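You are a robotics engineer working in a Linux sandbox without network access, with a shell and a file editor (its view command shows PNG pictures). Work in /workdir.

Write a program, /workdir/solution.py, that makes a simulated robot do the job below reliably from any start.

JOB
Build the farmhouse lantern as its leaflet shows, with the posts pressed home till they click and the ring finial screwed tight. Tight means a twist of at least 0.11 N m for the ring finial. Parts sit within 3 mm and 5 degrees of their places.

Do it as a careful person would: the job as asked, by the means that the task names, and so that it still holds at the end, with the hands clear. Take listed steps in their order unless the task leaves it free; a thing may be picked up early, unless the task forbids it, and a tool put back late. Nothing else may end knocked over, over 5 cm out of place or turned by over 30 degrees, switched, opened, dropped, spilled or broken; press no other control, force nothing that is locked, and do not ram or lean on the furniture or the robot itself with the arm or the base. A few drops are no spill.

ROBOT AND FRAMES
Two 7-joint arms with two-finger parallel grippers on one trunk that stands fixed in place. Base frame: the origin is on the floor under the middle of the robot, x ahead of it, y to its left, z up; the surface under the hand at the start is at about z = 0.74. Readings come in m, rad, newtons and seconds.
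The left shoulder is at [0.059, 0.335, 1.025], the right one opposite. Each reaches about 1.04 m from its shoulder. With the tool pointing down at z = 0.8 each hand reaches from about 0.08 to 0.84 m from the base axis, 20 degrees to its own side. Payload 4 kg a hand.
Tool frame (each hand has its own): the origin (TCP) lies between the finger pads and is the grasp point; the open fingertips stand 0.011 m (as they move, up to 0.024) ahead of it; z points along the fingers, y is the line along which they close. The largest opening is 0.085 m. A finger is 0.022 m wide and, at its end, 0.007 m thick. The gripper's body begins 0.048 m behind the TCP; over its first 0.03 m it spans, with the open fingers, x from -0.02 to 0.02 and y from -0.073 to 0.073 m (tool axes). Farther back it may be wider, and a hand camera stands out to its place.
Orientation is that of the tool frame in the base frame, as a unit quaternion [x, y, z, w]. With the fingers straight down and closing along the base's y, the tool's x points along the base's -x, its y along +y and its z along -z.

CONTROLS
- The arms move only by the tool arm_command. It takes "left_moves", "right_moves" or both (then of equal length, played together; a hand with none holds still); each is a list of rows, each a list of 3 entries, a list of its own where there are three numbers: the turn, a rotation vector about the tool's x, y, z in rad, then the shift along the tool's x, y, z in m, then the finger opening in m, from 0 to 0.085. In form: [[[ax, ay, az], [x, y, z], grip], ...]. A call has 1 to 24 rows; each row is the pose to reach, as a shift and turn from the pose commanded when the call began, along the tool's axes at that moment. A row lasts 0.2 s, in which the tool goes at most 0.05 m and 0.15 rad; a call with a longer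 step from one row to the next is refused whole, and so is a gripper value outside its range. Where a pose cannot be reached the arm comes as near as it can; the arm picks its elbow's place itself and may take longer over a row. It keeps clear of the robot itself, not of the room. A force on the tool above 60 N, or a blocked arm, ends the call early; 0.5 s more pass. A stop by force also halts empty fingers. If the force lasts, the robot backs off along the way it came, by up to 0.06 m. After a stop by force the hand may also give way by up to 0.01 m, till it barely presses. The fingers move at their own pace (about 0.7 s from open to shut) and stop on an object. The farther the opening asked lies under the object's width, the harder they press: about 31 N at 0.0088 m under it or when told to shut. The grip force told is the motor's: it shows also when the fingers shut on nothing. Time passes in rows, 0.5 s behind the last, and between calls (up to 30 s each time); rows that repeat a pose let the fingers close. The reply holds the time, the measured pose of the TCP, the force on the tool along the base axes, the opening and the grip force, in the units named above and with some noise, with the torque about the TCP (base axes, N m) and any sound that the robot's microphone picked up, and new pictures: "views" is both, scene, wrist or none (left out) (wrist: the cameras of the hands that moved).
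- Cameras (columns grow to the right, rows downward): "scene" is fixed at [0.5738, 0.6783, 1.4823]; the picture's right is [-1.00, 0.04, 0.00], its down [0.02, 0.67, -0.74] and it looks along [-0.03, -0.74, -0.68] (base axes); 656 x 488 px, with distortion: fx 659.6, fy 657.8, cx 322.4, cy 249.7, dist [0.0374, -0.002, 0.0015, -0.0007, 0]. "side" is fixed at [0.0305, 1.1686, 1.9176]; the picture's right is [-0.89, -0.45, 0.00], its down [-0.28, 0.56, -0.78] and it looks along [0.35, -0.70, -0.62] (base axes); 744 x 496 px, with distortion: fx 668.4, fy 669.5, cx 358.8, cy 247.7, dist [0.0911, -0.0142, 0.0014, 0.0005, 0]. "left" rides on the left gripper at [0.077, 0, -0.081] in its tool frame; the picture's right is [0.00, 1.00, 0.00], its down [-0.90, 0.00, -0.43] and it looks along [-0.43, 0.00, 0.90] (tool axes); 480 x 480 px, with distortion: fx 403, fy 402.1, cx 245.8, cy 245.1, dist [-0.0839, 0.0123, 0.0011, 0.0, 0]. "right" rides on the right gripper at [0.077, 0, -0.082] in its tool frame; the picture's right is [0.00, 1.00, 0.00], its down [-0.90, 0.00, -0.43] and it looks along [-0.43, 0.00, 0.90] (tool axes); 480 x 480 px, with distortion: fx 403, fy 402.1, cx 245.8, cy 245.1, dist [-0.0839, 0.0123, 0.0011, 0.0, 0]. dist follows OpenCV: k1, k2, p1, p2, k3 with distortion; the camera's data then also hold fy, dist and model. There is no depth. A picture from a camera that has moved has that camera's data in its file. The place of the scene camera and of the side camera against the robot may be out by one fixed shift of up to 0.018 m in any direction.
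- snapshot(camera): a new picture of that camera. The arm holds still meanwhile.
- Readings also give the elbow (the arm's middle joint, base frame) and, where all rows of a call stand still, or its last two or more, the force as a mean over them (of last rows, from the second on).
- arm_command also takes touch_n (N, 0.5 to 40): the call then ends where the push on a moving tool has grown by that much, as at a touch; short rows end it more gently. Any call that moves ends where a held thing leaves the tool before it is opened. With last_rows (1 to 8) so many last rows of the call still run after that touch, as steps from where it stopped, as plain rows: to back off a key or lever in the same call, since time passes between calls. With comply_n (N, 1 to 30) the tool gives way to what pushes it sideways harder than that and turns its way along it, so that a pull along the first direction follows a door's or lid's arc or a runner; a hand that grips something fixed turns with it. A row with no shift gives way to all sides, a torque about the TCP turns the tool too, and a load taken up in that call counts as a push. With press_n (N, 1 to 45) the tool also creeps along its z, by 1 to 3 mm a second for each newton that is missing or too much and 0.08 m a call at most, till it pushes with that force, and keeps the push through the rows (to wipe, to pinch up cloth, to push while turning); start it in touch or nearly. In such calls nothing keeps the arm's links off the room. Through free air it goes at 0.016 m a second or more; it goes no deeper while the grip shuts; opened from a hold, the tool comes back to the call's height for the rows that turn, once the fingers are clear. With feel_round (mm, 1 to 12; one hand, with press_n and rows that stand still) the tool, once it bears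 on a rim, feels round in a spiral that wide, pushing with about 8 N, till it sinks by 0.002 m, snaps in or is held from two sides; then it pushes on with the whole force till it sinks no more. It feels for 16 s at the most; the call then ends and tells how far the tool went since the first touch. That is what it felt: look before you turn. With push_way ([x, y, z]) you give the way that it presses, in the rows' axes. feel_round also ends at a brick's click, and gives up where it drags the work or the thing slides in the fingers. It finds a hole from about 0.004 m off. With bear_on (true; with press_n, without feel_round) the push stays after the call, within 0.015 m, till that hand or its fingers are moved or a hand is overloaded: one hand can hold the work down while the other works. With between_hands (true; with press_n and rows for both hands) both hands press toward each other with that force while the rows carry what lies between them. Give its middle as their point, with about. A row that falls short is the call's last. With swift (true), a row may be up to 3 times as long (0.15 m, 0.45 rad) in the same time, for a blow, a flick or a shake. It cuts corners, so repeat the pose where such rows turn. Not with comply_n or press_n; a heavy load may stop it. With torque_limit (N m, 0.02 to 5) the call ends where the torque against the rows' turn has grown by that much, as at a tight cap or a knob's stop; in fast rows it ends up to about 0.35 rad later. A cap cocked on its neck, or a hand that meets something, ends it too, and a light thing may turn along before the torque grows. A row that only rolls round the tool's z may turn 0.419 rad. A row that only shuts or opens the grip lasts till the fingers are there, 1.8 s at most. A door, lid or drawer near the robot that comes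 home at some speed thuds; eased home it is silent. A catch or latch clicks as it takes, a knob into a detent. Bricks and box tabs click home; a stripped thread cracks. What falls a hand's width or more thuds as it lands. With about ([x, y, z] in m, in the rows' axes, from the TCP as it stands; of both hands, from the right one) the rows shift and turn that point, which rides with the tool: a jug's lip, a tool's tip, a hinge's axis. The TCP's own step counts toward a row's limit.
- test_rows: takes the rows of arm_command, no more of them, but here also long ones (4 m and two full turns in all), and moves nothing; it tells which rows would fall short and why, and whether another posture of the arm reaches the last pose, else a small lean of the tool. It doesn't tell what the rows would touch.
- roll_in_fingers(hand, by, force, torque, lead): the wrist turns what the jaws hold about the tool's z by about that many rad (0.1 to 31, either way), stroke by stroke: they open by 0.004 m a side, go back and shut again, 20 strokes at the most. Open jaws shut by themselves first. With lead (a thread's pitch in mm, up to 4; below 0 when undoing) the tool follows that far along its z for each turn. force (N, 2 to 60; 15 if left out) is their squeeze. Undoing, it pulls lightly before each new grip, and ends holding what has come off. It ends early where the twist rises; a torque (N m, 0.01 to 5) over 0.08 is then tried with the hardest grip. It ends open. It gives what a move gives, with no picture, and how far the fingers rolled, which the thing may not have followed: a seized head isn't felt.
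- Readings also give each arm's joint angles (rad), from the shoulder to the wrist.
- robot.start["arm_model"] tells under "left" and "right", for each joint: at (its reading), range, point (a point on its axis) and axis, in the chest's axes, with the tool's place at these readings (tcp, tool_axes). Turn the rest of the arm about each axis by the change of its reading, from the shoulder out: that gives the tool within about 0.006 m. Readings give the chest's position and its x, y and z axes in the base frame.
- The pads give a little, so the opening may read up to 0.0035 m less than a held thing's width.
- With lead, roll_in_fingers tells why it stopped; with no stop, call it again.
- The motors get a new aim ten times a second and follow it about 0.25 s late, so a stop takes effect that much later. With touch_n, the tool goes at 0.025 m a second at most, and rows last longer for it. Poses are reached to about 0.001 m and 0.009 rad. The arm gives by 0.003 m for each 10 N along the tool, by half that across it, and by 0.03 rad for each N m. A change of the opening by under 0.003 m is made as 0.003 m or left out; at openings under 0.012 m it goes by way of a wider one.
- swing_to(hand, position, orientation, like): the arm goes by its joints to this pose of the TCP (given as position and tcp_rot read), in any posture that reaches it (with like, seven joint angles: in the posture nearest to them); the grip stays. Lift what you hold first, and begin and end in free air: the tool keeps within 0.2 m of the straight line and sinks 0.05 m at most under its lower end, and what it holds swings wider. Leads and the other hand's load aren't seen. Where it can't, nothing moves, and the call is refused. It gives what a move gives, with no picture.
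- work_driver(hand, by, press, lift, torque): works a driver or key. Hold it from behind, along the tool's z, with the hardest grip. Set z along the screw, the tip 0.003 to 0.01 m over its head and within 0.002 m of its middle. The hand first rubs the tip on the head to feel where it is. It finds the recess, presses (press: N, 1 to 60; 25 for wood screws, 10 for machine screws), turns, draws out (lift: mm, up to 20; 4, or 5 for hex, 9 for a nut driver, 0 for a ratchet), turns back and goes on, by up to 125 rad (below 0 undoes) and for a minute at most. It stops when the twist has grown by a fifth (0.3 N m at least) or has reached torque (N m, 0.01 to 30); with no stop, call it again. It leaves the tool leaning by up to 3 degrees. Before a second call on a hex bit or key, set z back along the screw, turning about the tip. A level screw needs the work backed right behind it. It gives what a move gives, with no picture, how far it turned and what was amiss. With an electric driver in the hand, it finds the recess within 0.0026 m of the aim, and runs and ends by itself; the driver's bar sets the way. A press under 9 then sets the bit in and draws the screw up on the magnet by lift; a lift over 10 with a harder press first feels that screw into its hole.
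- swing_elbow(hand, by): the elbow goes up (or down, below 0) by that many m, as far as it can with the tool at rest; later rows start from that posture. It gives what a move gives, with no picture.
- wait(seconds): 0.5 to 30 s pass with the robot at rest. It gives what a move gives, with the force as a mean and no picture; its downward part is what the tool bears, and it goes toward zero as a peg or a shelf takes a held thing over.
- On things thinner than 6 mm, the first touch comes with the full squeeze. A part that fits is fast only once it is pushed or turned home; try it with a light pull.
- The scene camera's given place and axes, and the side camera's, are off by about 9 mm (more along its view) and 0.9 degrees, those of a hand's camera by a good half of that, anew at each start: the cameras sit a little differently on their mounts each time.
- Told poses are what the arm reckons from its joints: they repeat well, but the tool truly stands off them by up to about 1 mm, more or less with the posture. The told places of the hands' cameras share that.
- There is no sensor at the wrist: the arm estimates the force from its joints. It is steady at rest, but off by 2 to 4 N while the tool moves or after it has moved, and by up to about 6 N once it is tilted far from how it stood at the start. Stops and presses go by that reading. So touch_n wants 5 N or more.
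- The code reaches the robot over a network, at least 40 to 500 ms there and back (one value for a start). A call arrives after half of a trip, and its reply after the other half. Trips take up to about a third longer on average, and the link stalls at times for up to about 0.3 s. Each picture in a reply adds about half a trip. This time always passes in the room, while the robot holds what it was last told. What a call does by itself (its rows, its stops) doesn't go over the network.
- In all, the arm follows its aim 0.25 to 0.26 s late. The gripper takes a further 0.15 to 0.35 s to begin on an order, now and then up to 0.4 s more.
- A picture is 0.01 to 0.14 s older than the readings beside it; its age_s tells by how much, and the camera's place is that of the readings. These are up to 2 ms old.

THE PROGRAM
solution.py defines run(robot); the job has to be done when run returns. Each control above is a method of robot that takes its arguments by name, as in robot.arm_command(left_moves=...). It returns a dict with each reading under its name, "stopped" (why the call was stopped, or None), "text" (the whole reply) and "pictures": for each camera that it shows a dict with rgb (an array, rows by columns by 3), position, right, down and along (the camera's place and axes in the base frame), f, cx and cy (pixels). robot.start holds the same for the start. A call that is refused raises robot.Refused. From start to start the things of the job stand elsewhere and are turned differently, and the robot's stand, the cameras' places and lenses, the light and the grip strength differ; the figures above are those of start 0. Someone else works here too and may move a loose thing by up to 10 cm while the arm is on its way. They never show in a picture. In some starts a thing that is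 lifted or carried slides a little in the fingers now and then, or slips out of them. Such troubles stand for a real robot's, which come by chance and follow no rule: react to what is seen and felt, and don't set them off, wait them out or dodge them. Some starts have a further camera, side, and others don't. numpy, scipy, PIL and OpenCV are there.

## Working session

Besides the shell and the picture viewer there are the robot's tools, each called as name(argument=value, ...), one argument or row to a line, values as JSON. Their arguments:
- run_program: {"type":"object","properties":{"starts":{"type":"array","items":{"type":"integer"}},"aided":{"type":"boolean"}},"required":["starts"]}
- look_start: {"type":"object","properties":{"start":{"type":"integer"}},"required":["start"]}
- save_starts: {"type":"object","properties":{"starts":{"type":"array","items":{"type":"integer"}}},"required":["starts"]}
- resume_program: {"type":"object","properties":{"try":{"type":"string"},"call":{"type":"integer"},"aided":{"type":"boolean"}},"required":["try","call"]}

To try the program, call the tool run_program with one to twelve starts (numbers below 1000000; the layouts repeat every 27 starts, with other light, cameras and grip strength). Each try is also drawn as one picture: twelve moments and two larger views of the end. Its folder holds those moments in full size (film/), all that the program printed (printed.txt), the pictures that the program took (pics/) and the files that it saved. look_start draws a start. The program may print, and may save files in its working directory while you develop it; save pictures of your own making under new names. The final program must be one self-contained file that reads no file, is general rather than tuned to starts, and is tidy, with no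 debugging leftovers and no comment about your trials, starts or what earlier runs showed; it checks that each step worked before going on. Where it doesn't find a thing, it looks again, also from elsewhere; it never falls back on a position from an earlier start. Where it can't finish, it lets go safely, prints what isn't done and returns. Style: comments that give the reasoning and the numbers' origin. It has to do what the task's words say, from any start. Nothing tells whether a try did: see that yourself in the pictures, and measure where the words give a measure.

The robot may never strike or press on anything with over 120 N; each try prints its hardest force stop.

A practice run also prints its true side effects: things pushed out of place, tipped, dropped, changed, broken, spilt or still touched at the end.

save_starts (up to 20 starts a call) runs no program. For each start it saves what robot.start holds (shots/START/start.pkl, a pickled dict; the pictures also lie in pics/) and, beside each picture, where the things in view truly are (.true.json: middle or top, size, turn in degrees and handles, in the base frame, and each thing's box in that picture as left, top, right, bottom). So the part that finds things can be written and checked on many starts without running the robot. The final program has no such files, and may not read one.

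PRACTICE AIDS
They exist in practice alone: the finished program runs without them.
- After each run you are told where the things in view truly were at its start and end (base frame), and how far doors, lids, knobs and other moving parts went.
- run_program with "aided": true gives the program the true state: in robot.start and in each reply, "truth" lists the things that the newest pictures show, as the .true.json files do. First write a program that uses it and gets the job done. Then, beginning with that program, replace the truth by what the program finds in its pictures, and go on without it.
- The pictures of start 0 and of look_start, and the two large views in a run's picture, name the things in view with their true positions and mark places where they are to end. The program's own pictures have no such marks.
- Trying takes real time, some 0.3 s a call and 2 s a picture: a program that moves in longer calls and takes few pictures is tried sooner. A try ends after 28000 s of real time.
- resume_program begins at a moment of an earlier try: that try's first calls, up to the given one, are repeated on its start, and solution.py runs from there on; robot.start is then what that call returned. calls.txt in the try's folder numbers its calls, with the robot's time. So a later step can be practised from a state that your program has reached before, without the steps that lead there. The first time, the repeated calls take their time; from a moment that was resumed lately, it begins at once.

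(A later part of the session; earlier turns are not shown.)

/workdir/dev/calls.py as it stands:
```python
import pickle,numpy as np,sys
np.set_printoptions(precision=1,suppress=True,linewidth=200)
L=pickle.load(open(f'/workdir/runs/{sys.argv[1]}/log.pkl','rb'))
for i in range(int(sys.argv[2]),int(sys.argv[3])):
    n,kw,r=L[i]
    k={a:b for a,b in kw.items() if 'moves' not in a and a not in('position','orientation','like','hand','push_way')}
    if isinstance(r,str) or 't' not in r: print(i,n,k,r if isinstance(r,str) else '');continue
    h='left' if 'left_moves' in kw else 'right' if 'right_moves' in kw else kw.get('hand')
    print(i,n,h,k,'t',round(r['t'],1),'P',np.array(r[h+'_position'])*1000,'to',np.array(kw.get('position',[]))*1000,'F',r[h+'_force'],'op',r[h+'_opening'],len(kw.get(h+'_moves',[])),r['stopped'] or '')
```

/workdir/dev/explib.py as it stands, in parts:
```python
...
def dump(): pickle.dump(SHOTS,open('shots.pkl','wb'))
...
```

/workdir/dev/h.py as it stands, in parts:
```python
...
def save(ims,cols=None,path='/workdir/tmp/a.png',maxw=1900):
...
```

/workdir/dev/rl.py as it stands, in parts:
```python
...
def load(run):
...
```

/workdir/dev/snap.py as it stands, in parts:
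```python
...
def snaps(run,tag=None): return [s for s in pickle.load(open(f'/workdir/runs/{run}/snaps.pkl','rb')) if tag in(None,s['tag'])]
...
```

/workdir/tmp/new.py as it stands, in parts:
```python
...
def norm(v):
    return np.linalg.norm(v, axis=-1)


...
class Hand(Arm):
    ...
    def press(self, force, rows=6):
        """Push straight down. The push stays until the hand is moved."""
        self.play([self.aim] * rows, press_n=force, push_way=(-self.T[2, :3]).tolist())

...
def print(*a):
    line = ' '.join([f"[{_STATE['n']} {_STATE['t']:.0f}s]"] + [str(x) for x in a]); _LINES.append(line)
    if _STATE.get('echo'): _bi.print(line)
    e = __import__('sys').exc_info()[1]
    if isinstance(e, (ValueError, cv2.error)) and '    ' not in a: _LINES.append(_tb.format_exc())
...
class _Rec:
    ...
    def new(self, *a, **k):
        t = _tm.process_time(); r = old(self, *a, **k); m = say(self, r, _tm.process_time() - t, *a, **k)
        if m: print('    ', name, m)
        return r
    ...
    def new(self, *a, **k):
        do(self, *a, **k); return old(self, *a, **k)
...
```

```bash
cd /workdir; for r in runs/034_*; do echo == $r; grep -v "     \|done:" $r/log.txt | grep "^\[" | grep -v "is built" | cut -c1-130; done; python3 - <<'E'
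import pickle,numpy as np,glob,re
np.set_printoptions(precision=1,suppress=True)
for f in sorted(glob.glob('runs/034*/snaps.pkl')):
    S=pickle.load(open(f,'rb'))
    last=None
    log=[l for l in open(f.replace('snaps.pkl','log.txt')) if 'done:' in l]
    for s in S:
        if s['base'] is None: continue
        T=s['parts'][s['base']][2]; p=T[:3,3]*1000; y=np.degrees(np.arctan2(T[1,0],T[0,0]))
        if last is not None and np.linalg.norm((p-last)[:2])>2.6:
            prev=[l for l in log if int(re.match(r'\[(\d+)',l).group(1))<=s['n']]
            print(f.split('/')[1],ln,'->',s['n'],s['tag'],p-last,'yaw %.1f'%(y-ly),prev[-1].strip()[-30:] if prev else '')
        last=p;ly=y;ln=s['n']
E
```

```text
== runs/034_start298
== runs/034_start299
[489 941s] roof: FORCED DROP of the roof at 0.28 [ 0.58 -0.45  0.86]
[604 1183s] ring finial: FORCED DROP of the ring finial at 0.11 [ 0.63 -0.31  0.86]
[641 1275s] ring finial: the fingers didn't shut on the ring finial
== runs/034_start301
[154 306s] making room round the base: FORCED DROP of the ring finial at 0.08 [ 0.51 -0.24  0.79]
== runs/034_start302
[156 303s] making room round the base: FORCED DROP of the ring finial at 0.29 [ 0.5  -0.05  0.81]
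[483 912s] top frame: FORCED DROP of the top frame at 0.02 [ 0.76 -0.35  0.8 ]
== runs/034_start304
[54 151s] candle holder: FORCED DROP of the candle holder at 0.41 [ 0.5  -0.34  0.81]
[227 443s] pressing post 1 home: stopped in row 5 (right hand): the held thing left the tool; the commanded pose is now the measur
[302 573s] post 3: the lantern is no longer where it was
[388 740s] pressing post 4 home: stopped in row 5 (right hand): the held thing left the tool; the commanded pose is now the measur
== runs/034_start308
[71 164s] wreath: the wreath is no longer where it was
[149 332s] candle: FORCED DROP of the candle at 0.57 [ 0.71 -0.06  0.87]
== runs/034_start309
[165 376s] making room round the base: FORCED DROP of the ring finial at 0.45 [ 0.53 -0.14  0.84]
[546 1185s] roof: FORCED DROP of the roof at 0.19 [ 0.57 -0.29  0.86]
[625 1378s] disc: FORCED DROP of the disc at 0.70 [0.58 0.07 1.01]
== runs/034_start312
[55 147s] candle holder: FORCED DROP of the candle holder at 0.58 [ 0.64 -0.16  0.81]
[310 607s] post 4: FORCED DROP of the post at 0.31 [0.65 0.08 0.91]
[469 936s] panel 3: stopped (left hand): the held thing left the tool; the commanded pose is now the measured one
[617 1267s] roof: FORCED DROP of the roof at 0.46 [ 0.65 -0.39  0.89]
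== runs/034_start313
[120 238s] candle: FORCED DROP of the candle at 0.67 [0.76 0.   0.87]
[339 594s] panel 1: stopped (left hand): the held thing left the tool; the commanded pose is now the measured one
== runs/034_start315
[157 306s] making room round the base: FORCED DROP of the ring finial at 0.59 [ 0.49 -0.05  1.  ]
[192 394s] making room round the base: no hand gets at the ring finial
[214 442s] making room round the base: no hand gets at the ring finial
[396 703s] post 4: the post doesn't go in
[488 845s] panel 1: FORCED DROP of the panel at 0.48 [0.48 0.36 0.96]
[692 1242s] top frame: FORCED DROP of the top frame at 0.46 [ 0.75 -0.34  0.88]
[796 1446s] disc: FORCED DROP of the disc at 0.58 [0.53 0.03 0.99]
[858 1583s] ring finial: no hand gets at the ring finial
[874 1624s] ring finial: no hand gets at the ring finial
[919 1793s] ring finial: the ring finial has slipped out
== runs/034_start318
[54 162s] candle holder: FORCED DROP of the candle holder at 0.05 [ 0.53 -0.2   0.83]
[229 505s] post 2: FORCED DROP of the post at 0.06 [0.72 0.17 0.88]
[418 925s] panel 1: FORCED DROP of the panel at 0.22 [0.53 0.28 0.89]
[548 1228s] panel 4: stopped (right hand): the held thing left the tool; the commanded pose is now the measured one
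[714 1646s] disc: FORCED DROP of the disc at 0.11 [0.51 0.09 0.96]
== runs/034_start322
[52 140s] candle holder: FORCED DROP of the candle holder at 0.56 [ 0.58 -0.21  0.81]
[150 325s] candle: FORCED DROP of the candle at 0.36 [ 0.73 -0.12  0.85]
034_start299 324 -> 324 held [-9.5 -6.1  0.5] yaw -1.2 6s] done: pressing post 4 home
034_start299 426 -> 426 held [ 1.7 -2.1 -0.4] yaw 0.0 [403 754s] done: panel 3
034_start299 430 -> 430 held [-1.9 -2.   1.2] yaw -0.1 [403 754s] done: panel 3
034_start299 430 -> 434 free [ 2.1  1.6 -0.9] yaw 0.3 [434 838s] done: panel 4
034_start302 662 -> 673 free [-0.2 -3.  -0.1] yaw -0.1 [610 1164s] done: disc
034_start304 302 -> 302 held [ 12.2 -10.1   0.2] yaw 0.8 6s] done: pressing post 2 home
034_start304 390 -> 402 fetch [-1.6 -2.2  0.1] yaw -1.2 8s] done: pressing post 4 home
034_start315 970 -> 974 held [ 0.4  2.9 -0.4] yaw 0.0 [858 1583s] done: disc
034_start315 974 -> 974 held [-0.2 -3.6  0.1] yaw 0.0 [858 1583s] done: disc
034_start315 995 -> 1007 free [-3.8  1.   1.3] yaw 0.5 [858 1583s] done: disc
```

```bash
cd /workdir && grep -n "post [24] home\|done: post [24]" runs/034_start299/log.txt runs/034_start304/log.txt | cut -c1-120; python3 dev/calls.py 034_start299 298 326 | cut -c1-170; python3 - <<'E'
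import pickle,numpy as np
for run,a,b in (('034_start299',290,326),('034_start304',262,304)):
    L=pickle.load(open(f'runs/{run}/log.pkl','rb'))
    for i in range(a,b):
        r=L[i][2]
        if isinstance(r,dict) and 'truth' in r:
            t=r['truth'];t=t['things'] if isinstance(t,dict) else t
            print(run,i,L[i][0],[(k['centre'],k.get('tilt'),k.get('turn')) for k in t if k['name']=='lantern base'])
E
```

```text
runs/034_start299/log.txt:104:[213 399s] done: post 2
runs/034_start299/log.txt:109:[226 431s] done: pressing post 2 home
runs/034_start299/log.txt:146:[292 527s] done: post 4
runs/034_start299/log.txt:151:[305 556s] done: pressing post 4 home
runs/034_start304/log.txt:122:[274 524s] done: post 2
runs/034_start304/log.txt:127:[280 536s] done: pressing post 2 home
runs/034_start304/log.txt:170:[375 709s] done: post 4
runs/034_start304/log.txt:176:[388 740s] pressing post 4 home: stopped in row 5 (right hand): the held thing left the to
runs/034_start304/log.txt:178:[402 768s] done: pressing post 4 home
298 swing_to right {} t 540.1 P [ 633.6 -249.1  987. ] to [ 633.6 -249.2  985.9] F [-0.7, 2.2, 1.3] op 0.0123 0 
299 swing_to right {} t 542.8 P [ 700.4 -320.4  981.8] to [ 700.1 -320.3  981.3] F [-1.0, 4.6, 1.1] op 0.0123 0 
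300 swing_to right {} t 545.0 P [ 668.6 -288.9  965.2] to [ 668.3 -289.   965.2] F [-3.1, 2.9, 0.2] op 0.0123 0 
301 swing_to right {} t 547.5 P [ 567.5 -163.3  970.9] to [ 567.6 -163.3  970.4] F [-1.4, 1.7, 0.7] op 0.0123 0 
302 arm_command right {'touch_n': 6} t 550.3 P [ 567.8 -163.3  930.4] to [] F [-1.3, 1.1, -1.1] op 0.0123 11 
303 arm_command right {'touch_n': 6} t 552.2 P [ 568.  -163.2  928.4] to [] F [-2.1, 1.6, 1.0] op 0.0123 17 stopped in row 6 (right hand): the force on the tool changed b
304 arm_command right {'press_n': 26} t 554.4 P [ 570.1 -163.4  926.8] to [] F [-4.1, -0.7, 25.4] op 0.0129 8 
305 arm_command right {} t 556.2 P [ 568.5 -163.5  956.2] to [] F [-2.7, -0.6, 0.5] op 0.0123 5 
306 arm_command right {} t 557.2 P [ 568.3 -163.2  963.7] to [] F [-3.4, 0.7, -1.4] op 0.0123 1 
307 arm_command right {} t 558.5 P [ 568.2 -163.2  963.6] to [] F [-3.5, 0.8, -1.1] op 0.0262 1 
308 swing_to right {} t 560.7 P [ 558.7   -2.6 1022.3] to [ 558.2   -2.7 1021.4] F [-1.7, 2.2, 0.3] op 0.0262 0 
309 swing_to right {} t 562.9 P [524.8 186.1 949.3] to [525.2 185.7 949.3] F [-2.7, 2.7, 1.0] op 0.0262 0 
310 arm_command left {} t 564.7 P [ 360.2  409.5 1100.3] to [] F [1.8, -3.0, 0.3] op 0.0851 1 
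311 snapshot {'camera': 'right'} 
312 arm_command right {'touch_n': 8} t 568.2 P [524.6 192.5 919.8] to [] F [-2.6, 1.2, 0.2] op 0.0262 6 
313 snapshot {'camera': 'right'} 
314 arm_command right {'touch_n': 8} t 570.9 P [525.2 203.1 880.5] to [] F [-1.9, 2.1, 1.5] op 0.0262 9 
315 snapshot {'camera': 'right'} 
316 arm_command right {} t 572.4 P [525.2 203.2 880.4] to [] F [-1.8, 2.1, 1.7] op 0.0059 1 
317 arm_command right {} t 574.2 P [525.1 202.8 929.1] to [] F [-3.5, 1.4, -0.6] op 0.0059 6 
318 swing_to right {} t 577.3 P [ 541.8   -2.1 1235. ] to [ 541.4   -3.3 1235.4] F [-4.1, 2.0, -0.1] op 0.0059 0 
319 swing_to right {} t 579.9 P [ 663.3 -116.9 1111.3] to [ 662.8 -116.6 1111.7] F [-2.8, 2.1, 0.7] op 0.0059 0 
320 swing_to left {} t 584.5 P [ 541.6  337.4 1021.6] to [ 541.3  337.8 1021.3] F [1.8, -2.6, -1.2] op 0.0851 0 
321 swing_to left {} t 587.6 P [615.6 166.7 979.9] to [615.9 166.9 980.3] F [1.3, -3.5, -1.1] op 0.0851 0 
322 swing_to left {} t 590.7 P [552.7 -15.5 985. ] to [552.4 -14.8 984.8] F [3.3, -3.8, -1.7] op 0.0851 0 
323 snapshot {'camera': 'right'} 
324 snapshot {'camera': 'left'} 
325 arm_command right {} t 598.2 P [ 653.5 -122.3 1112.1] to [] F [-2.5, 1.9, -0.2] op 0.0059 3 
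034_start299 290 arm_command [([0.61, -0.115, 0.761], 0, None)]
034_start299 291 snapshot [([0.61, -0.115, 0.761], 0, None)]
034_start299 292 snapshot [([0.61, -0.115, 0.761], 0, None)]
034_start299 293 arm_command [([0.61, -0.115, 0.761], 0, None)]
034_start299 294 swing_to [([0.61, -0.115, 0.761], 0, None)]
034_start299 295 swing_to [([0.61, -0.115, 0.761], 0, None)]
034_start299 296 swing_to [([0.61, -0.115, 0.761], 0, None)]
034_start299 297 swing_to [([0.61, -0.115, 0.761], 0, None)]
034_start299 298 swing_to [([0.61, -0.115, 0.761], 0, None)]
034_start299 299 swing_to [([0.61, -0.115, 0.761], 0, None)]
034_start299 300 swing_to [([0.61, -0.115, 0.761], 0, None)]
034_start299 301 swing_to [([0.61, -0.115, 0.761], 0, None)]
034_start299 302 arm_command [([0.61, -0.115, 0.761], 0, None)]
034_start299 303 arm_command [([0.61, -0.115, 0.761], 0, None)]
034_start299 304 arm_command [([0.61, -0.115, 0.761], 0, None)]
034_start299 305 arm_command [([0.602, -0.12, 0.761], 0, None)]
034_start299 306 arm_command [([0.602, -0.12, 0.761], 0, None)]
034_start299 307 arm_command [([0.602, -0.12, 0.761], 0, None)]
034_start299 308 swing_to [([0.602, -0.12, 0.761], 0, None)]
034_start299 309 swing_to []
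034_start299 310 arm_command []
034_start299 311 snapshot []
034_start299 312 arm_command []
034_start299 313 snapshot []
034_start299 314 arm_command []
034_start299 315 snapshot []
034_start299 316 arm_command []
034_start299 317 arm_command []
034_start299 318 swing_to []
034_start299 319 swing_to [([0.602, -0.12, 0.761], 0, None)]
034_start299 320 swing_to [([0.602, -0.12, 0.761], 0, None)]
034_start299 321 swing_to []
034_start299 322 swing_to [([0.602, -0.12, 0.761], 0, None)]
034_start299 323 snapshot [([0.602, -0.12, 0.761], 0, None)]
034_start299 324 snapshot [([0.602, -0.12, 0.761], 0, None)]
034_start299 325 arm_command [([0.602, -0.12, 0.761], 0, None)]
034_start304 262 snapshot [([0.61, -0.165, 0.761], 0, None)]
034_start304 263 arm_command [([0.61, -0.165, 0.761], 0, None)]
034_start304 264 arm_command [([0.61, -0.165, 0.761], 0, None)]
034_start304 265 snapshot [([0.61, -0.165, 0.761], 0, None)]
034_start304 266 snapshot [([0.61, -0.165, 0.761], 0, None)]
034_start304 267 arm_command [([0.61, -0.165, 0.761], 0, None)]
034_start304 268 arm_command [([0.61, -0.165, 0.761], 0, None)]
034_start304 269 snapshot [([0.61, -0.165, 0.761], 0, None)]
034_start304 270 snapshot [([0.61, -0.165, 0.761], 0, None)]
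034_start304 271 arm_command [([0.61, -0.165, 0.761], 0, None)]
034_start304 272 arm_command [([0.61, -0.165, 0.761], 0, None)]
034_start304 273 snapshot [([0.61, -0.165, 0.761], 0, None)]
034_start304 274 snapshot [([0.61, -0.165, 0.761], 0, None)]
034_start304 275 arm_command [([0.61, -0.165, 0.761], 0, None)]
034_start304 276 arm_command [([0.61, -0.165, 0.761], 0, None)]
034_start304 277 arm_command [([0.61, -0.165, 0.761], 0, None)]
034_start304 278 arm_command [([0.61, -0.165, 0.761], 0, None)]
034_start304 279 arm_command [([0.611, -0.165, 0.762], 1, None)]
034_start304 280 arm_command [([0.622, -0.175, 0.761], 0, None)]
034_start304 281 arm_command [([0.622, -0.175, 0.761], 0, None)]
034_start304 282 swing_to [([0.622, -0.175, 0.761], 0, None)]
034_start304 283 swing_to [([0.622, -0.175, 0.761], 0, None)]
034_start304 284 swing_to [([0.622, -0.175, 0.761], 0, None)]
034_start304 285 swing_to [([0.622, -0.175, 0.761], 0, None)]
034_start304 286 arm_command [([0.622, -0.175, 0.761], 0, None)]
034_start304 287 arm_command [([0.622, -0.175, 0.761], 0, None)]
034_start304 288 swing_to []
034_start304 289 swing_to []
034_start304 290 swing_to []
034_start304 291 swing_to [([0.622, -0.175, 0.761], 0, None)]
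034_start304 292 swing_to [([0.622, -0.175, 0.761], 0, None)]
034_start304 293 snapshot [([0.622, -0.175, 0.761], 0, None)]
034_start304 294 arm_command [([0.622, -0.175, 0.761], 0, None)]
034_start304 295 snapshot [([0.622, -0.175, 0.761], 0, None)]
034_start304 296 arm_command [([0.622, -0.175, 0.761], 0, None)]
034_start304 297 snapshot [([0.622, -0.175, 0.761], 0, None)]
034_start304 298 arm_command [([0.622, -0.175, 0.761], 0, None)]
034_start304 299 arm_command [([0.622, -0.175, 0.761], 0, None)]
034_start304 300 swing_to [([0.622, -0.175, 0.761], 0, None)]
034_start304 301 snapshot [([0.622, -0.175, 0.761], 0, None)]
034_start304 302 snapshot [([0.622, -0.175, 0.761], 0, None)]
034_start304 303 swing_to [([0.622, -0.175, 0.761], 0, None)]
```

```bash
cd /workdir && cat > dev/s62.py <<'E'
import pickle,numpy as np,glob,sys
from scipy.spatial.transform import Rotation
np.set_printoptions(precision=1,suppress=True,linewidth=220,floatmode='fixed')
def base(r):
    if not(isinstance(r,dict) and 'truth' in r): return None
    t=r['truth'];t=t['things'] if isinstance(t,dict) else t
    b=[k for k in t if k['name']=='lantern base']
    return np.r_[np.array(b[0]['centre'])*1000,b[0]['tilt']] if b else None
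rows=[]
for f in sorted(glob.glob('runs/*/log.pkl')):
    if f.split('/')[1]<sys.argv[1]: continue
    L=pickle.load(open(f,'rb'))
    for i,(n,kw,r) in enumerate(L):
        if n=='arm_command' and kw.get('press_n') in(26,38) and L[i+1][1].get('press_n') is None:
            h='left' if 'left_moves' in kw else 'right';a,b,c=L[i-1][2],r,L[i+1][2]
            R=Rotation.from_quat(b[h+'_tcp_rot']).as_matrix();R0=Rotation.from_quat(a[h+'_tcp_rot']).as_matrix()
            B=[base(x) for x in(a,b,c)]
            rows.append(dict(run=f.split('/')[1],i=i,h=h,lean=np.degrees(np.arccos(-R0[2,2])),lean2=np.degrees(np.arccos(-R[2,2])),yaw=np.degrees(np.arctan2(R[1,0],R[0,0])),op=b[h+'_opening']*1000,op0=a[h+'_opening']*1000,op2=c[h+'_opening']*1000,gf=b[h+'_gripper_force'],
              d=(np.array(b[h+'_position'])-a[h+'_position'])*1000,up=(np.array(c[h+'_position'])-b[h+'_position'])*1000,F=np.array(b[h+'_force'])-a[h+'_force'],st=bool(c['stopped']),dt=c['t']-b['t'],N=kw['press_n'],
              b1=None if B[0] is None or B[1] is None else B[1]-B[0],b2=None if B[0] is None or B[2] is None else B[2]-B[0],P=np.array(b[h+'_position'])*1000,B=B[0],heard=[l for l in c['text'].split('\n') if l.startswith('heard')]))
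pickle.dump(rows,open('tmp/press.pkl','wb'))
print(len(rows),sum(r['b2'] is not None for r in rows))
def show(r): print(r['run'][:3],r['run'][9:],r['i'],r['h'][0],r['N'],f"lean {r['lean']:.1f}>{r['lean2']:.1f} yaw {r['yaw']:.0f} op {r['op0']:.1f} {r['op']:.1f} {r['op2']:.1f} gf {r['gf']}",'d',r['d'],'up',r['up'],'F',r['F'],'ST' if r['st'] else '',f"{r['dt']:.1f}",r['b1'],r['b2'],r['heard'] or '')
odd=[r for r in rows if r['st'] or (r['b2'] is not None and np.abs(r['b2'][:2]).max()>1.5) or (r['b1'] is not None and r['b1'][3]>0) or (r['run'],r['i'])==('033_start280',183)]
for r in odd: show(r)
print()
for r in [r for r in rows if not any(r is o for o in odd)][-14:]: show(r)
E
python3 dev/s62.py 020
```

```text
Traceback (most recent call last):
  File "/workdir/dev/s62.py", line 18, in <module>
    rows.append(dict(run=f.split('/')[1],i=i,h=h,lean=np.degrees(np.arccos(-R0[2,2])),lean2=np.degrees(np.arccos(-R[2,2])),yaw=np.degrees(np.arctan2(R[1,0],R[0,0])),op=b[h+'_opening']*1000,op0=a[h+'_opening']*1000,op2=c[h+'_opening']*1000,gf=b[h+'_gripper_force'],
                                                                                                                                                                                                                          ~^^^^^^^^^^^^^^
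TypeError: string indices must be integers, not 'str'
```

```bash
cd /workdir && sed -i "s/if n=='arm_command' and kw.get('press_n') in(26,38)/if n=='arm_command' and isinstance(r,dict) and isinstance(L[i+1][2],dict) and kw.get('press_n') in(26,38)/" dev/s62.py && python3 dev/s62.py 020
```

```text
Traceback (most recent call last):
  File "/workdir/dev/s62.py", line 14, in <module>
    if n=='arm_command' and isinstance(r,dict) and isinstance(L[i+1][2],dict) and kw.get('press_n') in(26,38) and L[i+1][1].get('press_n') is None:
                                                              ~^^^^^
IndexError: list index out of range
```

```bash
cd /workdir && sed -i "s/enumerate(L):/enumerate(L[:-1]):/" dev/s62.py && python3 dev/s62.py 020
```

```text
359 239
020 0 192 l 26 lean 20.8>23.1 yaw -30 op 0.0 0.0 0.0 gf 21.2 d [ 3.7 -1.1 -4.1] up [-6.4  2.2 11.0] F [-3.7  2.0 21.9]  1.6 [0.0 0.0 1.0 1.0] [0.0 0.0 0.0 0.0] 
020 104 188 l 38 lean 22.9>25.3 yaw -30 op 0.0 0.0 0.0 gf 26.3 d [ 3.9 -1.5 -0.4] up [-17.3   9.4  41.1] F [ -0.7  -0.4 -17.6]  2.1 [ 0.0 -1.0  1.0  2.0] [-1.0 -2.0 -3.0 -2.0] 
020 104 206 l 26 lean 21.2>23.4 yaw -30 op 0.0 0.0 0.0 gf 26.3 d [ 2.6 -2.3 -1.9] up [-5.9  4.2 10.5] F [-2.1  2.1 19.7]  1.9 [0.0 0.0 1.0 1.0] [0.0 0.0 0.0 0.0] 
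020 105 154 l 26 lean 0.1>1.2 yaw 0 op 0.0 0.0 0.0 gf 32.8 d [ 1.9 -1.1 -1.1] up [-5.0  1.5  4.8] F [-1.5  2.2 26.7]  1.7 [0.0 0.0 0.0 1.0] [0.0 0.0 0.0 0.0] 
020 105 189 l 26 lean 7.1>8.8 yaw -15 op 0.0 0.0 0.0 gf 32.9 d [ 2.1 -1.0 -1.4] up [-5.0  3.8  1.2] F [-1.1 -0.1 26.4]  1.8 [0.0 0.0 1.0 1.0] [0.0 0.0 0.0 0.0] 
020 105 258 l 26 lean 0.3>1.1 yaw 0 op 0.0 0.0 0.0 gf 32.3 d [ 0.7 -2.1 -1.9] up [-2.9  4.5  6.0] F [-6.6  2.3 27.0]  1.7 [0.0 0.0 0.0 1.0] [0.0 0.0 0.0 0.0] 
021 111 219 l 26 lean 2.9>4.2 yaw -15 op 12.0 12.4 12.0 gf 0.9 d [ 2.8  0.0 -1.7] up [-2.2 -0.1 21.3] F [-0.5  2.0 25.0]  1.6 [0.0 0.0 1.0 1.0] [0.0 0.0 0.0 0.0] 
021 116 217 r 26 lean 6.3>7.3 yaw 15 op 11.5 12.0 11.5 gf 1.2 d [ 1.6  0.1 -1.4] up [-2.7 -0.3 21.7] F [-2.3 -2.3 24.2]  1.7 [0.0 0.0 1.0 1.0] [0.0 0.0 0.0 0.0] 
021 124 161 l 26 lean 6.2>7.6 yaw -15 op 12.0 12.5 12.0 gf 0.4 d [ 3.3  0.7 -1.6] up [-2.3 -0.1 19.3] F [-3.5  3.0 25.5]  1.7 [0.0 0.0 1.0 1.0] [0.0 0.0 0.0 0.0] 
021 133 171 r 26 lean 2.7>3.7 yaw 30 op 11.7 11.7 11.7 gf 0.2 d [ 2.7  1.2 -1.3] up [-2.1 -0.8 22.3] F [-1.9 -0.8 25.4]  1.6 [0.0 0.0 1.0 1.0] [0.0 0.0 0.0 0.0] 
021 133 209 r 26 lean 3.1>4.2 yaw 15 op 12.5 12.5 12.5 gf 0.5 d [ 2.7  0.0 -1.6] up [-2.5 -0.4 22.9] F [-2.0 -0.2 26.2]  1.6 [0.0 0.0 1.0 1.0] [0.0 0.0 0.0 0.0] 
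022 109 187 r 26 lean 5.9>7.1 yaw 15 op 12.5 10.1 11.7 gf 9.2 d [ 2.5 -0.7 -1.3] up [-2.0  0.7 21.2] F [-2.3 -3.3 24.1]  2.2 [0.0 0.0 0.0 0.0] [ 1.0 -2.0  0.0  0.0] 
022 111 176 r 26 lean 2.9>3.8 yaw 30 op 12.0 12.4 12.0 gf 0.3 d [ 1.6  0.3 -1.3] up [-1.5 -0.6 24.2] F [-2.9 -2.0 23.1]  1.7 [0.0 0.0 1.0 1.0] [0.0 0.0 0.0 0.0] 
022 116 193 r 26 lean 6.0>7.5 yaw 15 op 11.5 12.0 11.5 gf 0.7 d [ 3.1  0.6 -1.5] up [-2.6 -0.7 20.6] F [ 0.2 -1.1 24.7]  1.6 [0.0 0.0 1.0 1.0] [0.0 0.0 0.0 0.0] 
025 141 269 l 26 lean 2.9>3.6 yaw 0 op 12.1 16.0 12.1 gf 12.4 d [ 0.3 -1.1 -1.8] up [-0.2  2.2 13.1] F [-4.6  2.5 25.1] ST 1.6 None None 
027 172 144 l 26 lean 2.9>3.9 yaw 0 op 12.5 13.5 6.5 gf 3.3 d [ 2.8  0.2 -2.0] up [-3.0 -0.9 22.5] F [-1.8  4.9 26.6] ST 1.6 None None 
028 205 220 l 26 lean 9.0>10.2 yaw -30 op 12.1 12.4 12.1 gf 0.2 d [ 1.4 -1.0 -1.1] up [-1.0  0.0 19.9] F [-1.6  2.1 25.5]  1.8 [0.0 0.0 1.0 1.0] [0.0 0.0 0.0 0.0] 
028 206 137 r 26 lean 3.0>3.8 yaw 30 op 12.5 12.5 12.5 gf 0.9 d [ 1.5 -0.1 -1.2] up [-1.2 -0.8 22.0] F [-3.3 -2.1 25.1]  1.8 [0.0 0.0 1.0 1.0] [0.0 0.0 0.0 0.0] 
028 207 157 l 26 lean 6.5>7.3 yaw -15 op 12.5 12.9 12.5 gf 1.0 d [ 2.3 -0.6 -1.5] up [-2.2  1.0 19.6] F [-2.0  2.3 26.6]  1.6 [0.0 0.0 1.0 1.0] [0.0 0.0 0.0 0.0] 
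028 211 256 r 26 lean 6.0>7.4 yaw 15 op 12.5 12.8 12.5 gf 0.6 d [ 3.5 -0.3 -1.6] up [-2.5  0.1 23.1] F [-2.0 -2.3 24.4]  1.7 [0.0 0.0 1.0 1.0] [0.0 0.0 0.0 0.0] 
029 212 178 r 26 lean 6.0>7.4 yaw 15 op 12.4 12.7 12.4 gf 1.1 d [ 3.2  0.2 -1.7] up [-2.9 -0.7 23.0] F [-1.3 -0.4 21.8]  1.6 [0.0 0.0 1.0 1.0] [0.0 0.0 0.0 0.0] 
029 214 304 r 26 lean 3.0>4.0 yaw 15 op 12.5 12.8 12.5 gf 1.4 d [ 2.2 -0.4 -1.5] up [-2.8  0.4 24.4] F [-1.2 -1.6 24.4]  1.6 [0.0 0.0 1.0 1.0] [0.0 0.0 0.0 0.0] 
029 217 245 l 26 lean 3.3>3.9 yaw 0 op 12.0 26.7 11.5 gf 11.0 d [ 2.5  1.0 -4.7] up [-2.1 -1.3 21.9] F [-3.9  3.6 22.5] ST 1.5 [0.0 0.0 0.0 0.0] [-1.0  1.0  0.0  0.0] 
029 217 421 r 38 lean 3.9>4.2 yaw 60 op 12.7 12.7 14.0 gf 9.0 d [ 1.2  2.5 -0.2] up [-3.2 -4.2 15.0] F [-1.0  1.2 11.3] ST 1.5 [0.0 0.0 0.0 0.0] [0.0 0.0 0.0 0.0] 
029 222 198 l 26 lean 3.0>4.3 yaw -15 op 12.2 12.2 12.2 gf 0.8 d [ 2.1 -0.4 -1.6] up [-2.3  0.3 23.0] F [-2.1  2.3 24.8]  1.6 [0.0 0.0 1.0 1.0] [0.0 0.0 0.0 0.0] 
029 222 233 r 26 lean 3.1>4.0 yaw 30 op 12.2 12.2 12.2 gf 1.2 d [ 1.6  0.4 -1.2] up [-1.2 -0.5 21.0] F [-2.8 -2.5 25.5]  1.6 [0.0 0.0 1.0 1.0] [0.0 0.0 0.0 0.0] 
029 223 161 r 26 lean 2.9>4.0 yaw 15 op 12.1 12.4 12.1 gf 1.2 d [ 2.7  0.9 -1.5] up [-2.5 -1.4 24.0] F [-0.6  0.4 23.8]  1.6 [0.0 0.0 1.0 1.0] [0.0 0.0 0.0 0.0] 
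029 223 196 r 26 lean 3.0>4.4 yaw 0 op 12.1 12.8 12.1 gf 1.7 d [ 3.3  0.3 -2.0] up [-3.0 -0.2 24.3] F [ 0.2 -0.1 23.5]  1.7 [0.0 0.0 1.0 1.0] [0.0 0.0 0.0 0.0] 
029 232 141 l 26 lean 5.8>7.4 yaw -15 op 12.0 12.5 12.0 gf 0.7 d [ 3.2 -0.5 -1.5] up [-2.1 -0.6 20.1] F [-1.8  2.0 25.3]  1.5 [0.0 0.0 1.0 1.0] [0.0 0.0 0.0 0.0] 
030 250 283 r 26 lean 3.4>4.2 yaw -0 op 12.5 13.3 11.7 gf 1.1 d [ 2.8 -0.3 -1.9] up [-3.0  0.5 23.5] F [-2.1 -0.5 26.4]  2.2 [0.0 0.0 1.0 1.0] [ 1.0 -4.0  0.0  0.0] 
030 252 208 r 26 lean 2.8>3.7 yaw 30 op 12.4 12.4 12.4 gf 0.1 d [ 2.2  0.6 -1.3] up [-2.1 -0.7 23.9] F [-4.2 -2.2 23.6]  1.6 [0.0 0.0 1.0 1.0] [0.0 0.0 0.0 0.0] 
030 257 362 r 26 lean 2.7>3.6 yaw 15 op 12.3 12.3 11.2 gf 4.5 d [ 1.5  0.3 -1.9] up [-1.3  0.0 16.2] F [-7.7 -2.3 26.4] ST 1.2 [0.0 0.0 0.0 0.0] [0.0 0.0 0.0 0.0] 
030 261 228 r 26 lean 2.9>3.8 yaw 15 op 12.4 8.9 6.0 gf 6.8 d [ 1.7  2.1 -1.1] up [-1.2 -1.9 23.6] F [-2.5  0.1 25.7] ST 1.4 [0.0 0.0 0.0 0.0] [ 1.0 -2.0  0.0  0.0] 
030 262 167 l 26 lean 2.9>4.2 yaw 0 op 11.9 12.7 11.9 gf 1.4 d [ 3.6 -0.1 -2.0] up [-3.1  0.3 22.0] F [-0.3  2.1 25.9]  1.9 [0.0 0.0 1.0 1.0] [0.0 0.0 0.0 0.0] 
033 280 183 l 26 lean 3.1>4.2 yaw 0 op 12.5 13.5 11.7 gf 1.7 d [ 1.7 -0.8 -1.9] up [-1.4  0.4 25.2] F [-1.5  1.6 22.1]  2.2 None None 
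033 287 311 r 26 lean 3.2>3.4 yaw 15 op 12.5 8.7 12.2 gf 2.7 d [ 0.8  0.2 -1.3] up [-0.1 -0.2 16.9] F [-3.9 -2.7 24.8] ST 1.4 None None 
034 298 168 l 26 lean 6.0>7.2 yaw -15 op 11.9 12.5 11.9 gf 2.2 d [ 1.3  0.3 -1.7] up [-1.6  0.1 21.0] F [-1.3  1.4 24.0]  1.8 [0.0 0.0 1.0 1.0] [0.0 0.0 0.0 0.0] 
034 299 225 r 26 lean 3.2>4.1 yaw 15 op 12.3 12.9 12.3 gf 1.1 d [ 3.1 -0.6 -1.7] up [-2.9 -0.2 23.7] F [-2.7 -2.4 25.2]  1.7 [0.0 0.0 1.0 1.0] [0.0 0.0 0.0 0.0] 
034 299 304 r 26 lean 3.0>3.5 yaw 15 op 12.3 12.9 12.3 gf 1.1 d [ 2.1 -0.2 -1.6] up [-1.6 -0.1 29.4] F [-2.0 -2.3 24.4]  1.8 [0.0 0.0 0.0 0.0] [-8.0 -5.0  0.0  0.0] 
034 304 226 r 26 lean 3.0>3.9 yaw 15 op 12.3 13.7 11.6 gf 3.2 d [ 3.2  0.7 -1.4] up [-2.8 -0.7 18.1] F [-1.3 -1.6 25.1] ST 1.5 [0.0 0.0 0.0 0.0] [0.0 0.0 0.0 0.0] 
034 304 279 r 26 lean 3.0>4.2 yaw 0 op 12.3 13.7 12.3 gf 1.9 d [ 2.8 -0.1 -1.9] up [-2.7 -0.1 23.0] F [-2.5 -1.5 25.7]  2.1 [1.0 0.0 1.0 1.0] [ 12.0 -10.0   0.0   0.0] 
034 304 387 r 26 lean 3.1>3.9 yaw 15 op 12.3 7.5 6.0 gf 4.5 d [ 0.9  0.3 -1.5] up [-1.9 -0.4 27.6] F [-2.1  0.3 25.6] ST 1.5 [0.0 0.0 0.0 0.0] [-1.0 -1.0  0.0  0.0] 
034 308 251 l 26 lean 2.8>3.9 yaw 0 op 12.4 12.4 12.4 gf 1.1 d [ 2.3 -0.5 -1.3] up [-1.6  0.0 22.5] F [-1.5  2.2 24.2]  1.6 [0.0 0.0 1.0 1.0] [0.0 0.0 0.0 0.0] 
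034 312 257 r 26 lean 5.9>7.2 yaw 15 op 12.3 12.3 12.3 gf 0.2 d [ 2.8  0.2 -1.5] up [-2.5 -0.7 21.8] F [-0.6 -1.7 24.3]  1.7 [0.0 0.0 1.0 1.0] [0.0 0.0 0.0 0.0] 
034 315 290 r 26 lean 2.9>4.0 yaw 15 op 12.5 12.5 12.5 gf 0.7 d [ 3.1 -0.2 -1.5] up [-2.1 -0.4 24.6] F [-0.8 -0.7 22.5]  1.5 [0.0 0.0 1.0 1.0] [0.0 0.0 0.0 0.0] 

034 313 258 l 26 lean 9.2>10.5 yaw -30 op 12.5 12.5 12.5 gf 0.3 d [ 1.2 -0.7 -1.4] up [-0.1  1.5 20.8] F [-3.3  0.4 23.8]  1.5 [0.0 0.0 0.0 0.0] [0.0 0.0 0.0 0.0] 
034 313 291 l 26 lean 2.9>3.7 yaw -0 op 12.5 12.9 12.5 gf 0.9 d [ 2.4 -0.2 -1.5] up [-2.0  0.0 26.1] F [-5.6  2.7 24.2]  1.5 [0.0 0.0 0.0 0.0] [0.0 0.0 0.0 0.0] 
034 313 325 l 26 lean 3.3>4.4 yaw 0 op 12.5 12.9 12.5 gf 1.1 d [ 1.3 -0.4 -2.0] up [-2.1  0.2 24.8] F [-2.5  2.2 24.0]  1.6 [0.0 0.0 0.0 0.0] [0.0 0.0 0.0 0.0] 
034 315 249 l 26 lean 6.4>7.3 yaw -15 op 12.5 12.9 12.2 gf 1.2 d [ 2.3 -0.1 -1.8] up [-2.8 -0.3 21.8] F [-1.7  4.3 24.1]  1.6 [0.0 0.0 0.0 0.0] [0.0 0.0 0.0 0.0] 
034 315 328 l 26 lean 2.9>3.6 yaw 0 op 12.2 12.9 12.2 gf 1.0 d [ 1.1 -0.9 -1.4] up [-0.7  0.4 24.8] F [-2.8  4.1 24.9]  1.6 [0.0 0.0 0.0 0.0] [0.0 0.0 0.0 0.0] 
034 315 471 l 26 lean 3.0>3.8 yaw -15 op 12.2 12.9 12.2 gf 1.6 d [ 0.6 -0.3 -1.7] up [-0.5  0.4 23.5] F [-3.3  3.6 24.8]  1.7 [0.0 0.0 0.0 0.0] [0.0 0.0 0.0 0.0] 
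034 318 214 l 26 lean 2.9>4.0 yaw -15 op 12.1 12.4 12.1 gf 0.9 d [ 2.1 -0.3 -1.5] up [-2.2  0.2 23.5] F [-1.6  0.6 25.1]  1.9 [0.0 0.0 0.0 0.0] [0.0 0.0 0.0 0.0] 
034 318 294 r 26 lean 3.1>4.2 yaw 30 op 12.1 12.4 12.1 gf 0.5 d [ 2.0  0.8 -1.3] up [-1.4 -1.5 20.9] F [-2.9  0.2 25.9]  2.0 [0.0 0.0 0.0 0.0] [0.0 0.0 0.0 0.0] 
034 318 332 l 26 lean 3.3>3.7 yaw 0 op 12.1 12.4 12.1 gf 1.4 d [ 0.7 -0.3 -1.1] up [-0.7  0.2 27.4] F [-2.4  3.1 25.2]  2.0 [0.0 0.0 0.0 0.0] [0.0 0.0 0.0 0.0] 
034 318 395 r 26 lean 3.0>3.8 yaw -0 op 12.1 12.4 12.1 gf 1.2 d [ 1.5  0.4 -1.6] up [-1.7 -1.0 25.7] F [-2.5 -3.0 25.9]  1.9 [0.0 0.0 0.0 0.0] [0.0 0.0 0.0 0.0] 
034 322 276 r 26 lean 3.0>4.0 yaw 30 op 11.5 11.5 11.5 gf 0.2 d [ 2.5  0.4 -1.1] up [-2.7 -0.5 21.7] F [-1.8 -1.1 25.9]  1.6 [0.0 0.0 0.0 0.0] [0.0 0.0 0.0 0.0] 
034 322 322 r 26 lean 3.3>4.5 yaw 15 op 11.5 12.1 11.5 gf 1.2 d [ 2.9 -0.6 -1.7] up [-2.8 -0.1 23.2] F [-1.9 -0.9 25.6]  1.7 [0.0 0.0 0.0 0.0] [0.0 0.0 0.0 0.0] 
034 322 360 l 26 lean 3.2>3.5 yaw -15 op 12.1 12.1 12.1 gf 0.3 d [ 0.5 -0.5 -1.3] up [-2.0  1.1 25.5] F [-2.7  2.7 24.0]  1.7 [0.0 0.0 0.0 0.0] [0.0 0.0 0.0 0.0] 
034 322 401 r 26 lean 3.0>3.4 yaw 15 op 12.1 12.7 12.1 gf 1.4 d [ 2.0 -1.2 -1.5] up [-2.4  1.0 27.6] F [-1.4 -3.8 26.4]  1.6 [0.0 0.0 0.0 0.0] [0.0 0.0 0.0 0.0] 
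```

```bash
cd /workdir && python3 - <<'E'
from PIL import Image
W=Image.new('RGB',(1400,700))
for k,(r,c) in enumerate((('034_start304',(290,765)),('034_start322',(290,775)))):
    im=Image.open(f'runs/{r}/film.png').convert('RGB')
    W.paste(im.crop((c[0]-70,c[1]-70,c[0]+70,c[1]+70)).resize((700,700),Image.LANCZOS),(700*k,0))
W.save('tmp/v.png')
E
ls runs/034_start304/film
```

```text
00_0s.png
01_41s.png
02_115s.png
03_181s.png
04_257s.png
05_355s.png
06_543s.png
07_749s.png
08_930s.png
09_1089s.png
10_1350s.png
11_1543s.png
```

View /workdir/tmp/v.png

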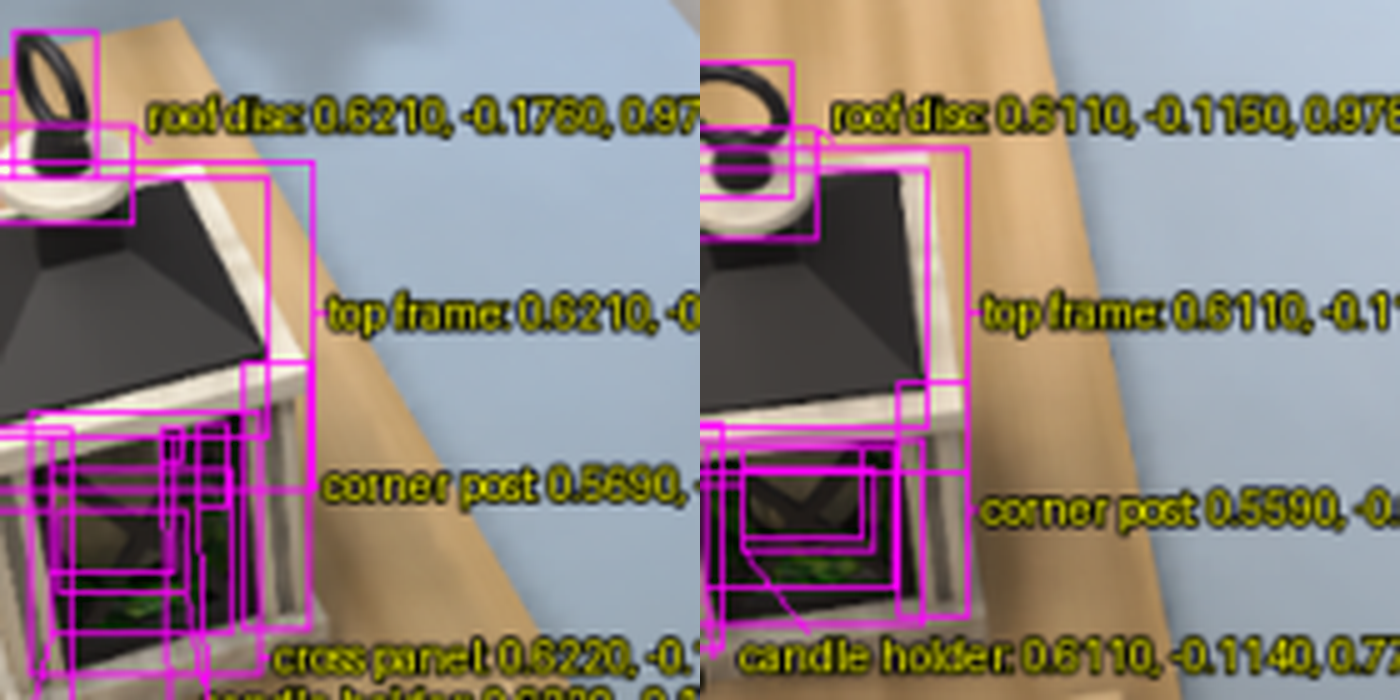

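```bash
cd /workdir && python3 - <<'E'
import pickle,numpy as np,collections
R=[r for r in pickle.load(open('tmp/press.pkl','rb')) if r['op0']>10 and r['N']==26]
g=collections.defaultdict(list)
for r in R: g[(int(round(abs(r['yaw'])/15)*15),int(round(r['lean']/3)*3))].append(r)
for k in sorted(g):
    s=g[k];d=np.array([r['op']-r['op0'] for r in s]);gf=np.array([r['gf'] for r in s])
    print(k,len(s),'dop mean %.2f >0.7: %d'%(np.abs(d).mean(),(np.abs(d)>0.7).sum()),'gf %.1f'%gf.mean(),'ST',sum(r['st'] for r in s),'moved',sum(r['b2'] is not None and np.abs(r['b2'][:2]).max()>1.5 for r in s),'tilt',sum(r['b1'] is not None and r['b1'][3]>0 for r in s),'/',sum(r['b1'] is not None for r in s),'dx %.1f'%np.mean([np.linalg.norm(r['d'][:2]) for r in s]))
E
sed -n 1,200p dev/mock.py | tail -32
```

```text
(0, 3) 102 dop mean 0.63 >0.7: 17 gf 1.4 ST 3 moved 2 tilt 5 / 62 dx 1.7
(15, 3) 117 dop mean 0.39 >0.7: 7 gf 1.0 ST 5 moved 2 tilt 7 / 74 dx 1.8
(15, 6) 45 dop mean 0.38 >0.7: 2 gf 1.2 ST 0 moved 1 tilt 9 / 37 dx 2.3
(15, 9) 2 dop mean 0.15 >0.7: 0 gf 0.7 ST 0 moved 0 tilt 0 / 0 dx 2.0
(30, 3) 33 dop mean 0.11 >0.7: 1 gf 0.5 ST 0 moved 0 tilt 5 / 20 dx 2.0
(30, 6) 3 dop mean 0.27 >0.7: 1 gf 0.5 ST 0 moved 0 tilt 0 / 3 dx 1.6
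(30, 9) 33 dop mean 0.09 >0.7: 0 gf 0.4 ST 0 moved 0 tilt 1 / 19 dx 1.5
(45, 3) 2 dop mean 0.00 >0.7: 0 gf 0.4 ST 0 moved 0 tilt 0 / 2 dx 0.8
(60, 3) 1 dop mean 0.40 >0.7: 0 gf 0.7 ST 0 moved 0 tilt 0 / 1 dx 1.5
    old_let=W.let_go
    def let_go(hand,o): M.width.pop(hand.name,0);old_let(hand,o)
    def gauge_free(part,seat,views,bar=0):
        T=seat.home(raised(part.T,-0.5*MM*(part.kind is FINIAL and bool(part.host) and seat.to_go(part.T)>5*MM)));part.local=inv(part.host.T)@T if part.host else T;return True
    def bare(view,count=3):
        class V:
            image=np.ones((480,480,3),np.float32)
            project=staticmethod(lambda p:np.full(p.shape[:-1]+(2,),100.)+500*(p[...,1:2]>W.scene.board[1,3]+0.03))
            inside=staticmethod(lambda p:(p<480).all(-1))
        return Scene.bare_spots(W.scene,V)
    W.scene.bare_spots=bare
    W.sink=sink;W.gauge_free=gauge_free;W.let_go=let_go;W.search=lambda *a:None
    W.persist=lambda what,step,*a,tries=1:Builder.persist(W,what,step,*a,tries=1)
    return W
if __name__=='__main__':
    import builtins
    verbose=len(sys.argv)>2
    def print(*a):
        if verbose or not str(a[0]).startswith('done'): builtins.print(*a)
    D=[];_d=Gauge.doubt
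    def dd(s,v): D.append(_d(s,v));return D[-1]
    Gauge.doubt=dd
    for k in eval(sys.argv[1]):
        W=mocked(k);t=time.time();old=W.viewpoint
        def vp(plan,seat,ways):
            t=time.time();r=old(plan,seat,ways)
            if verbose or r is None and len(ways)<4: print('   view',seat.kind.name,plan.hand.name,desc(plan.leave.back.tools[0]),'|',r and desc(r[0]),r and np.round(apply(r[0]@plan.hand.other.mount,[0,0,0])-seat.T[:3,3],2),round(time.time()-t,1),'doubts',np.round(np.percentile(D or [0],[0,50,100])*1000,2),len(D));D.clear()
            return r
        W.viewpoint=vp
        try: W.build()
        except Unfinished as e: print('UNFINISHED',e)
        print('layout',k,'t',round(W.M.t),'swings',W.M.swings,'short rows',getattr(W.M,'short',0),getattr(W.M,'where',''),'cpu',round(time.time()-t))
```

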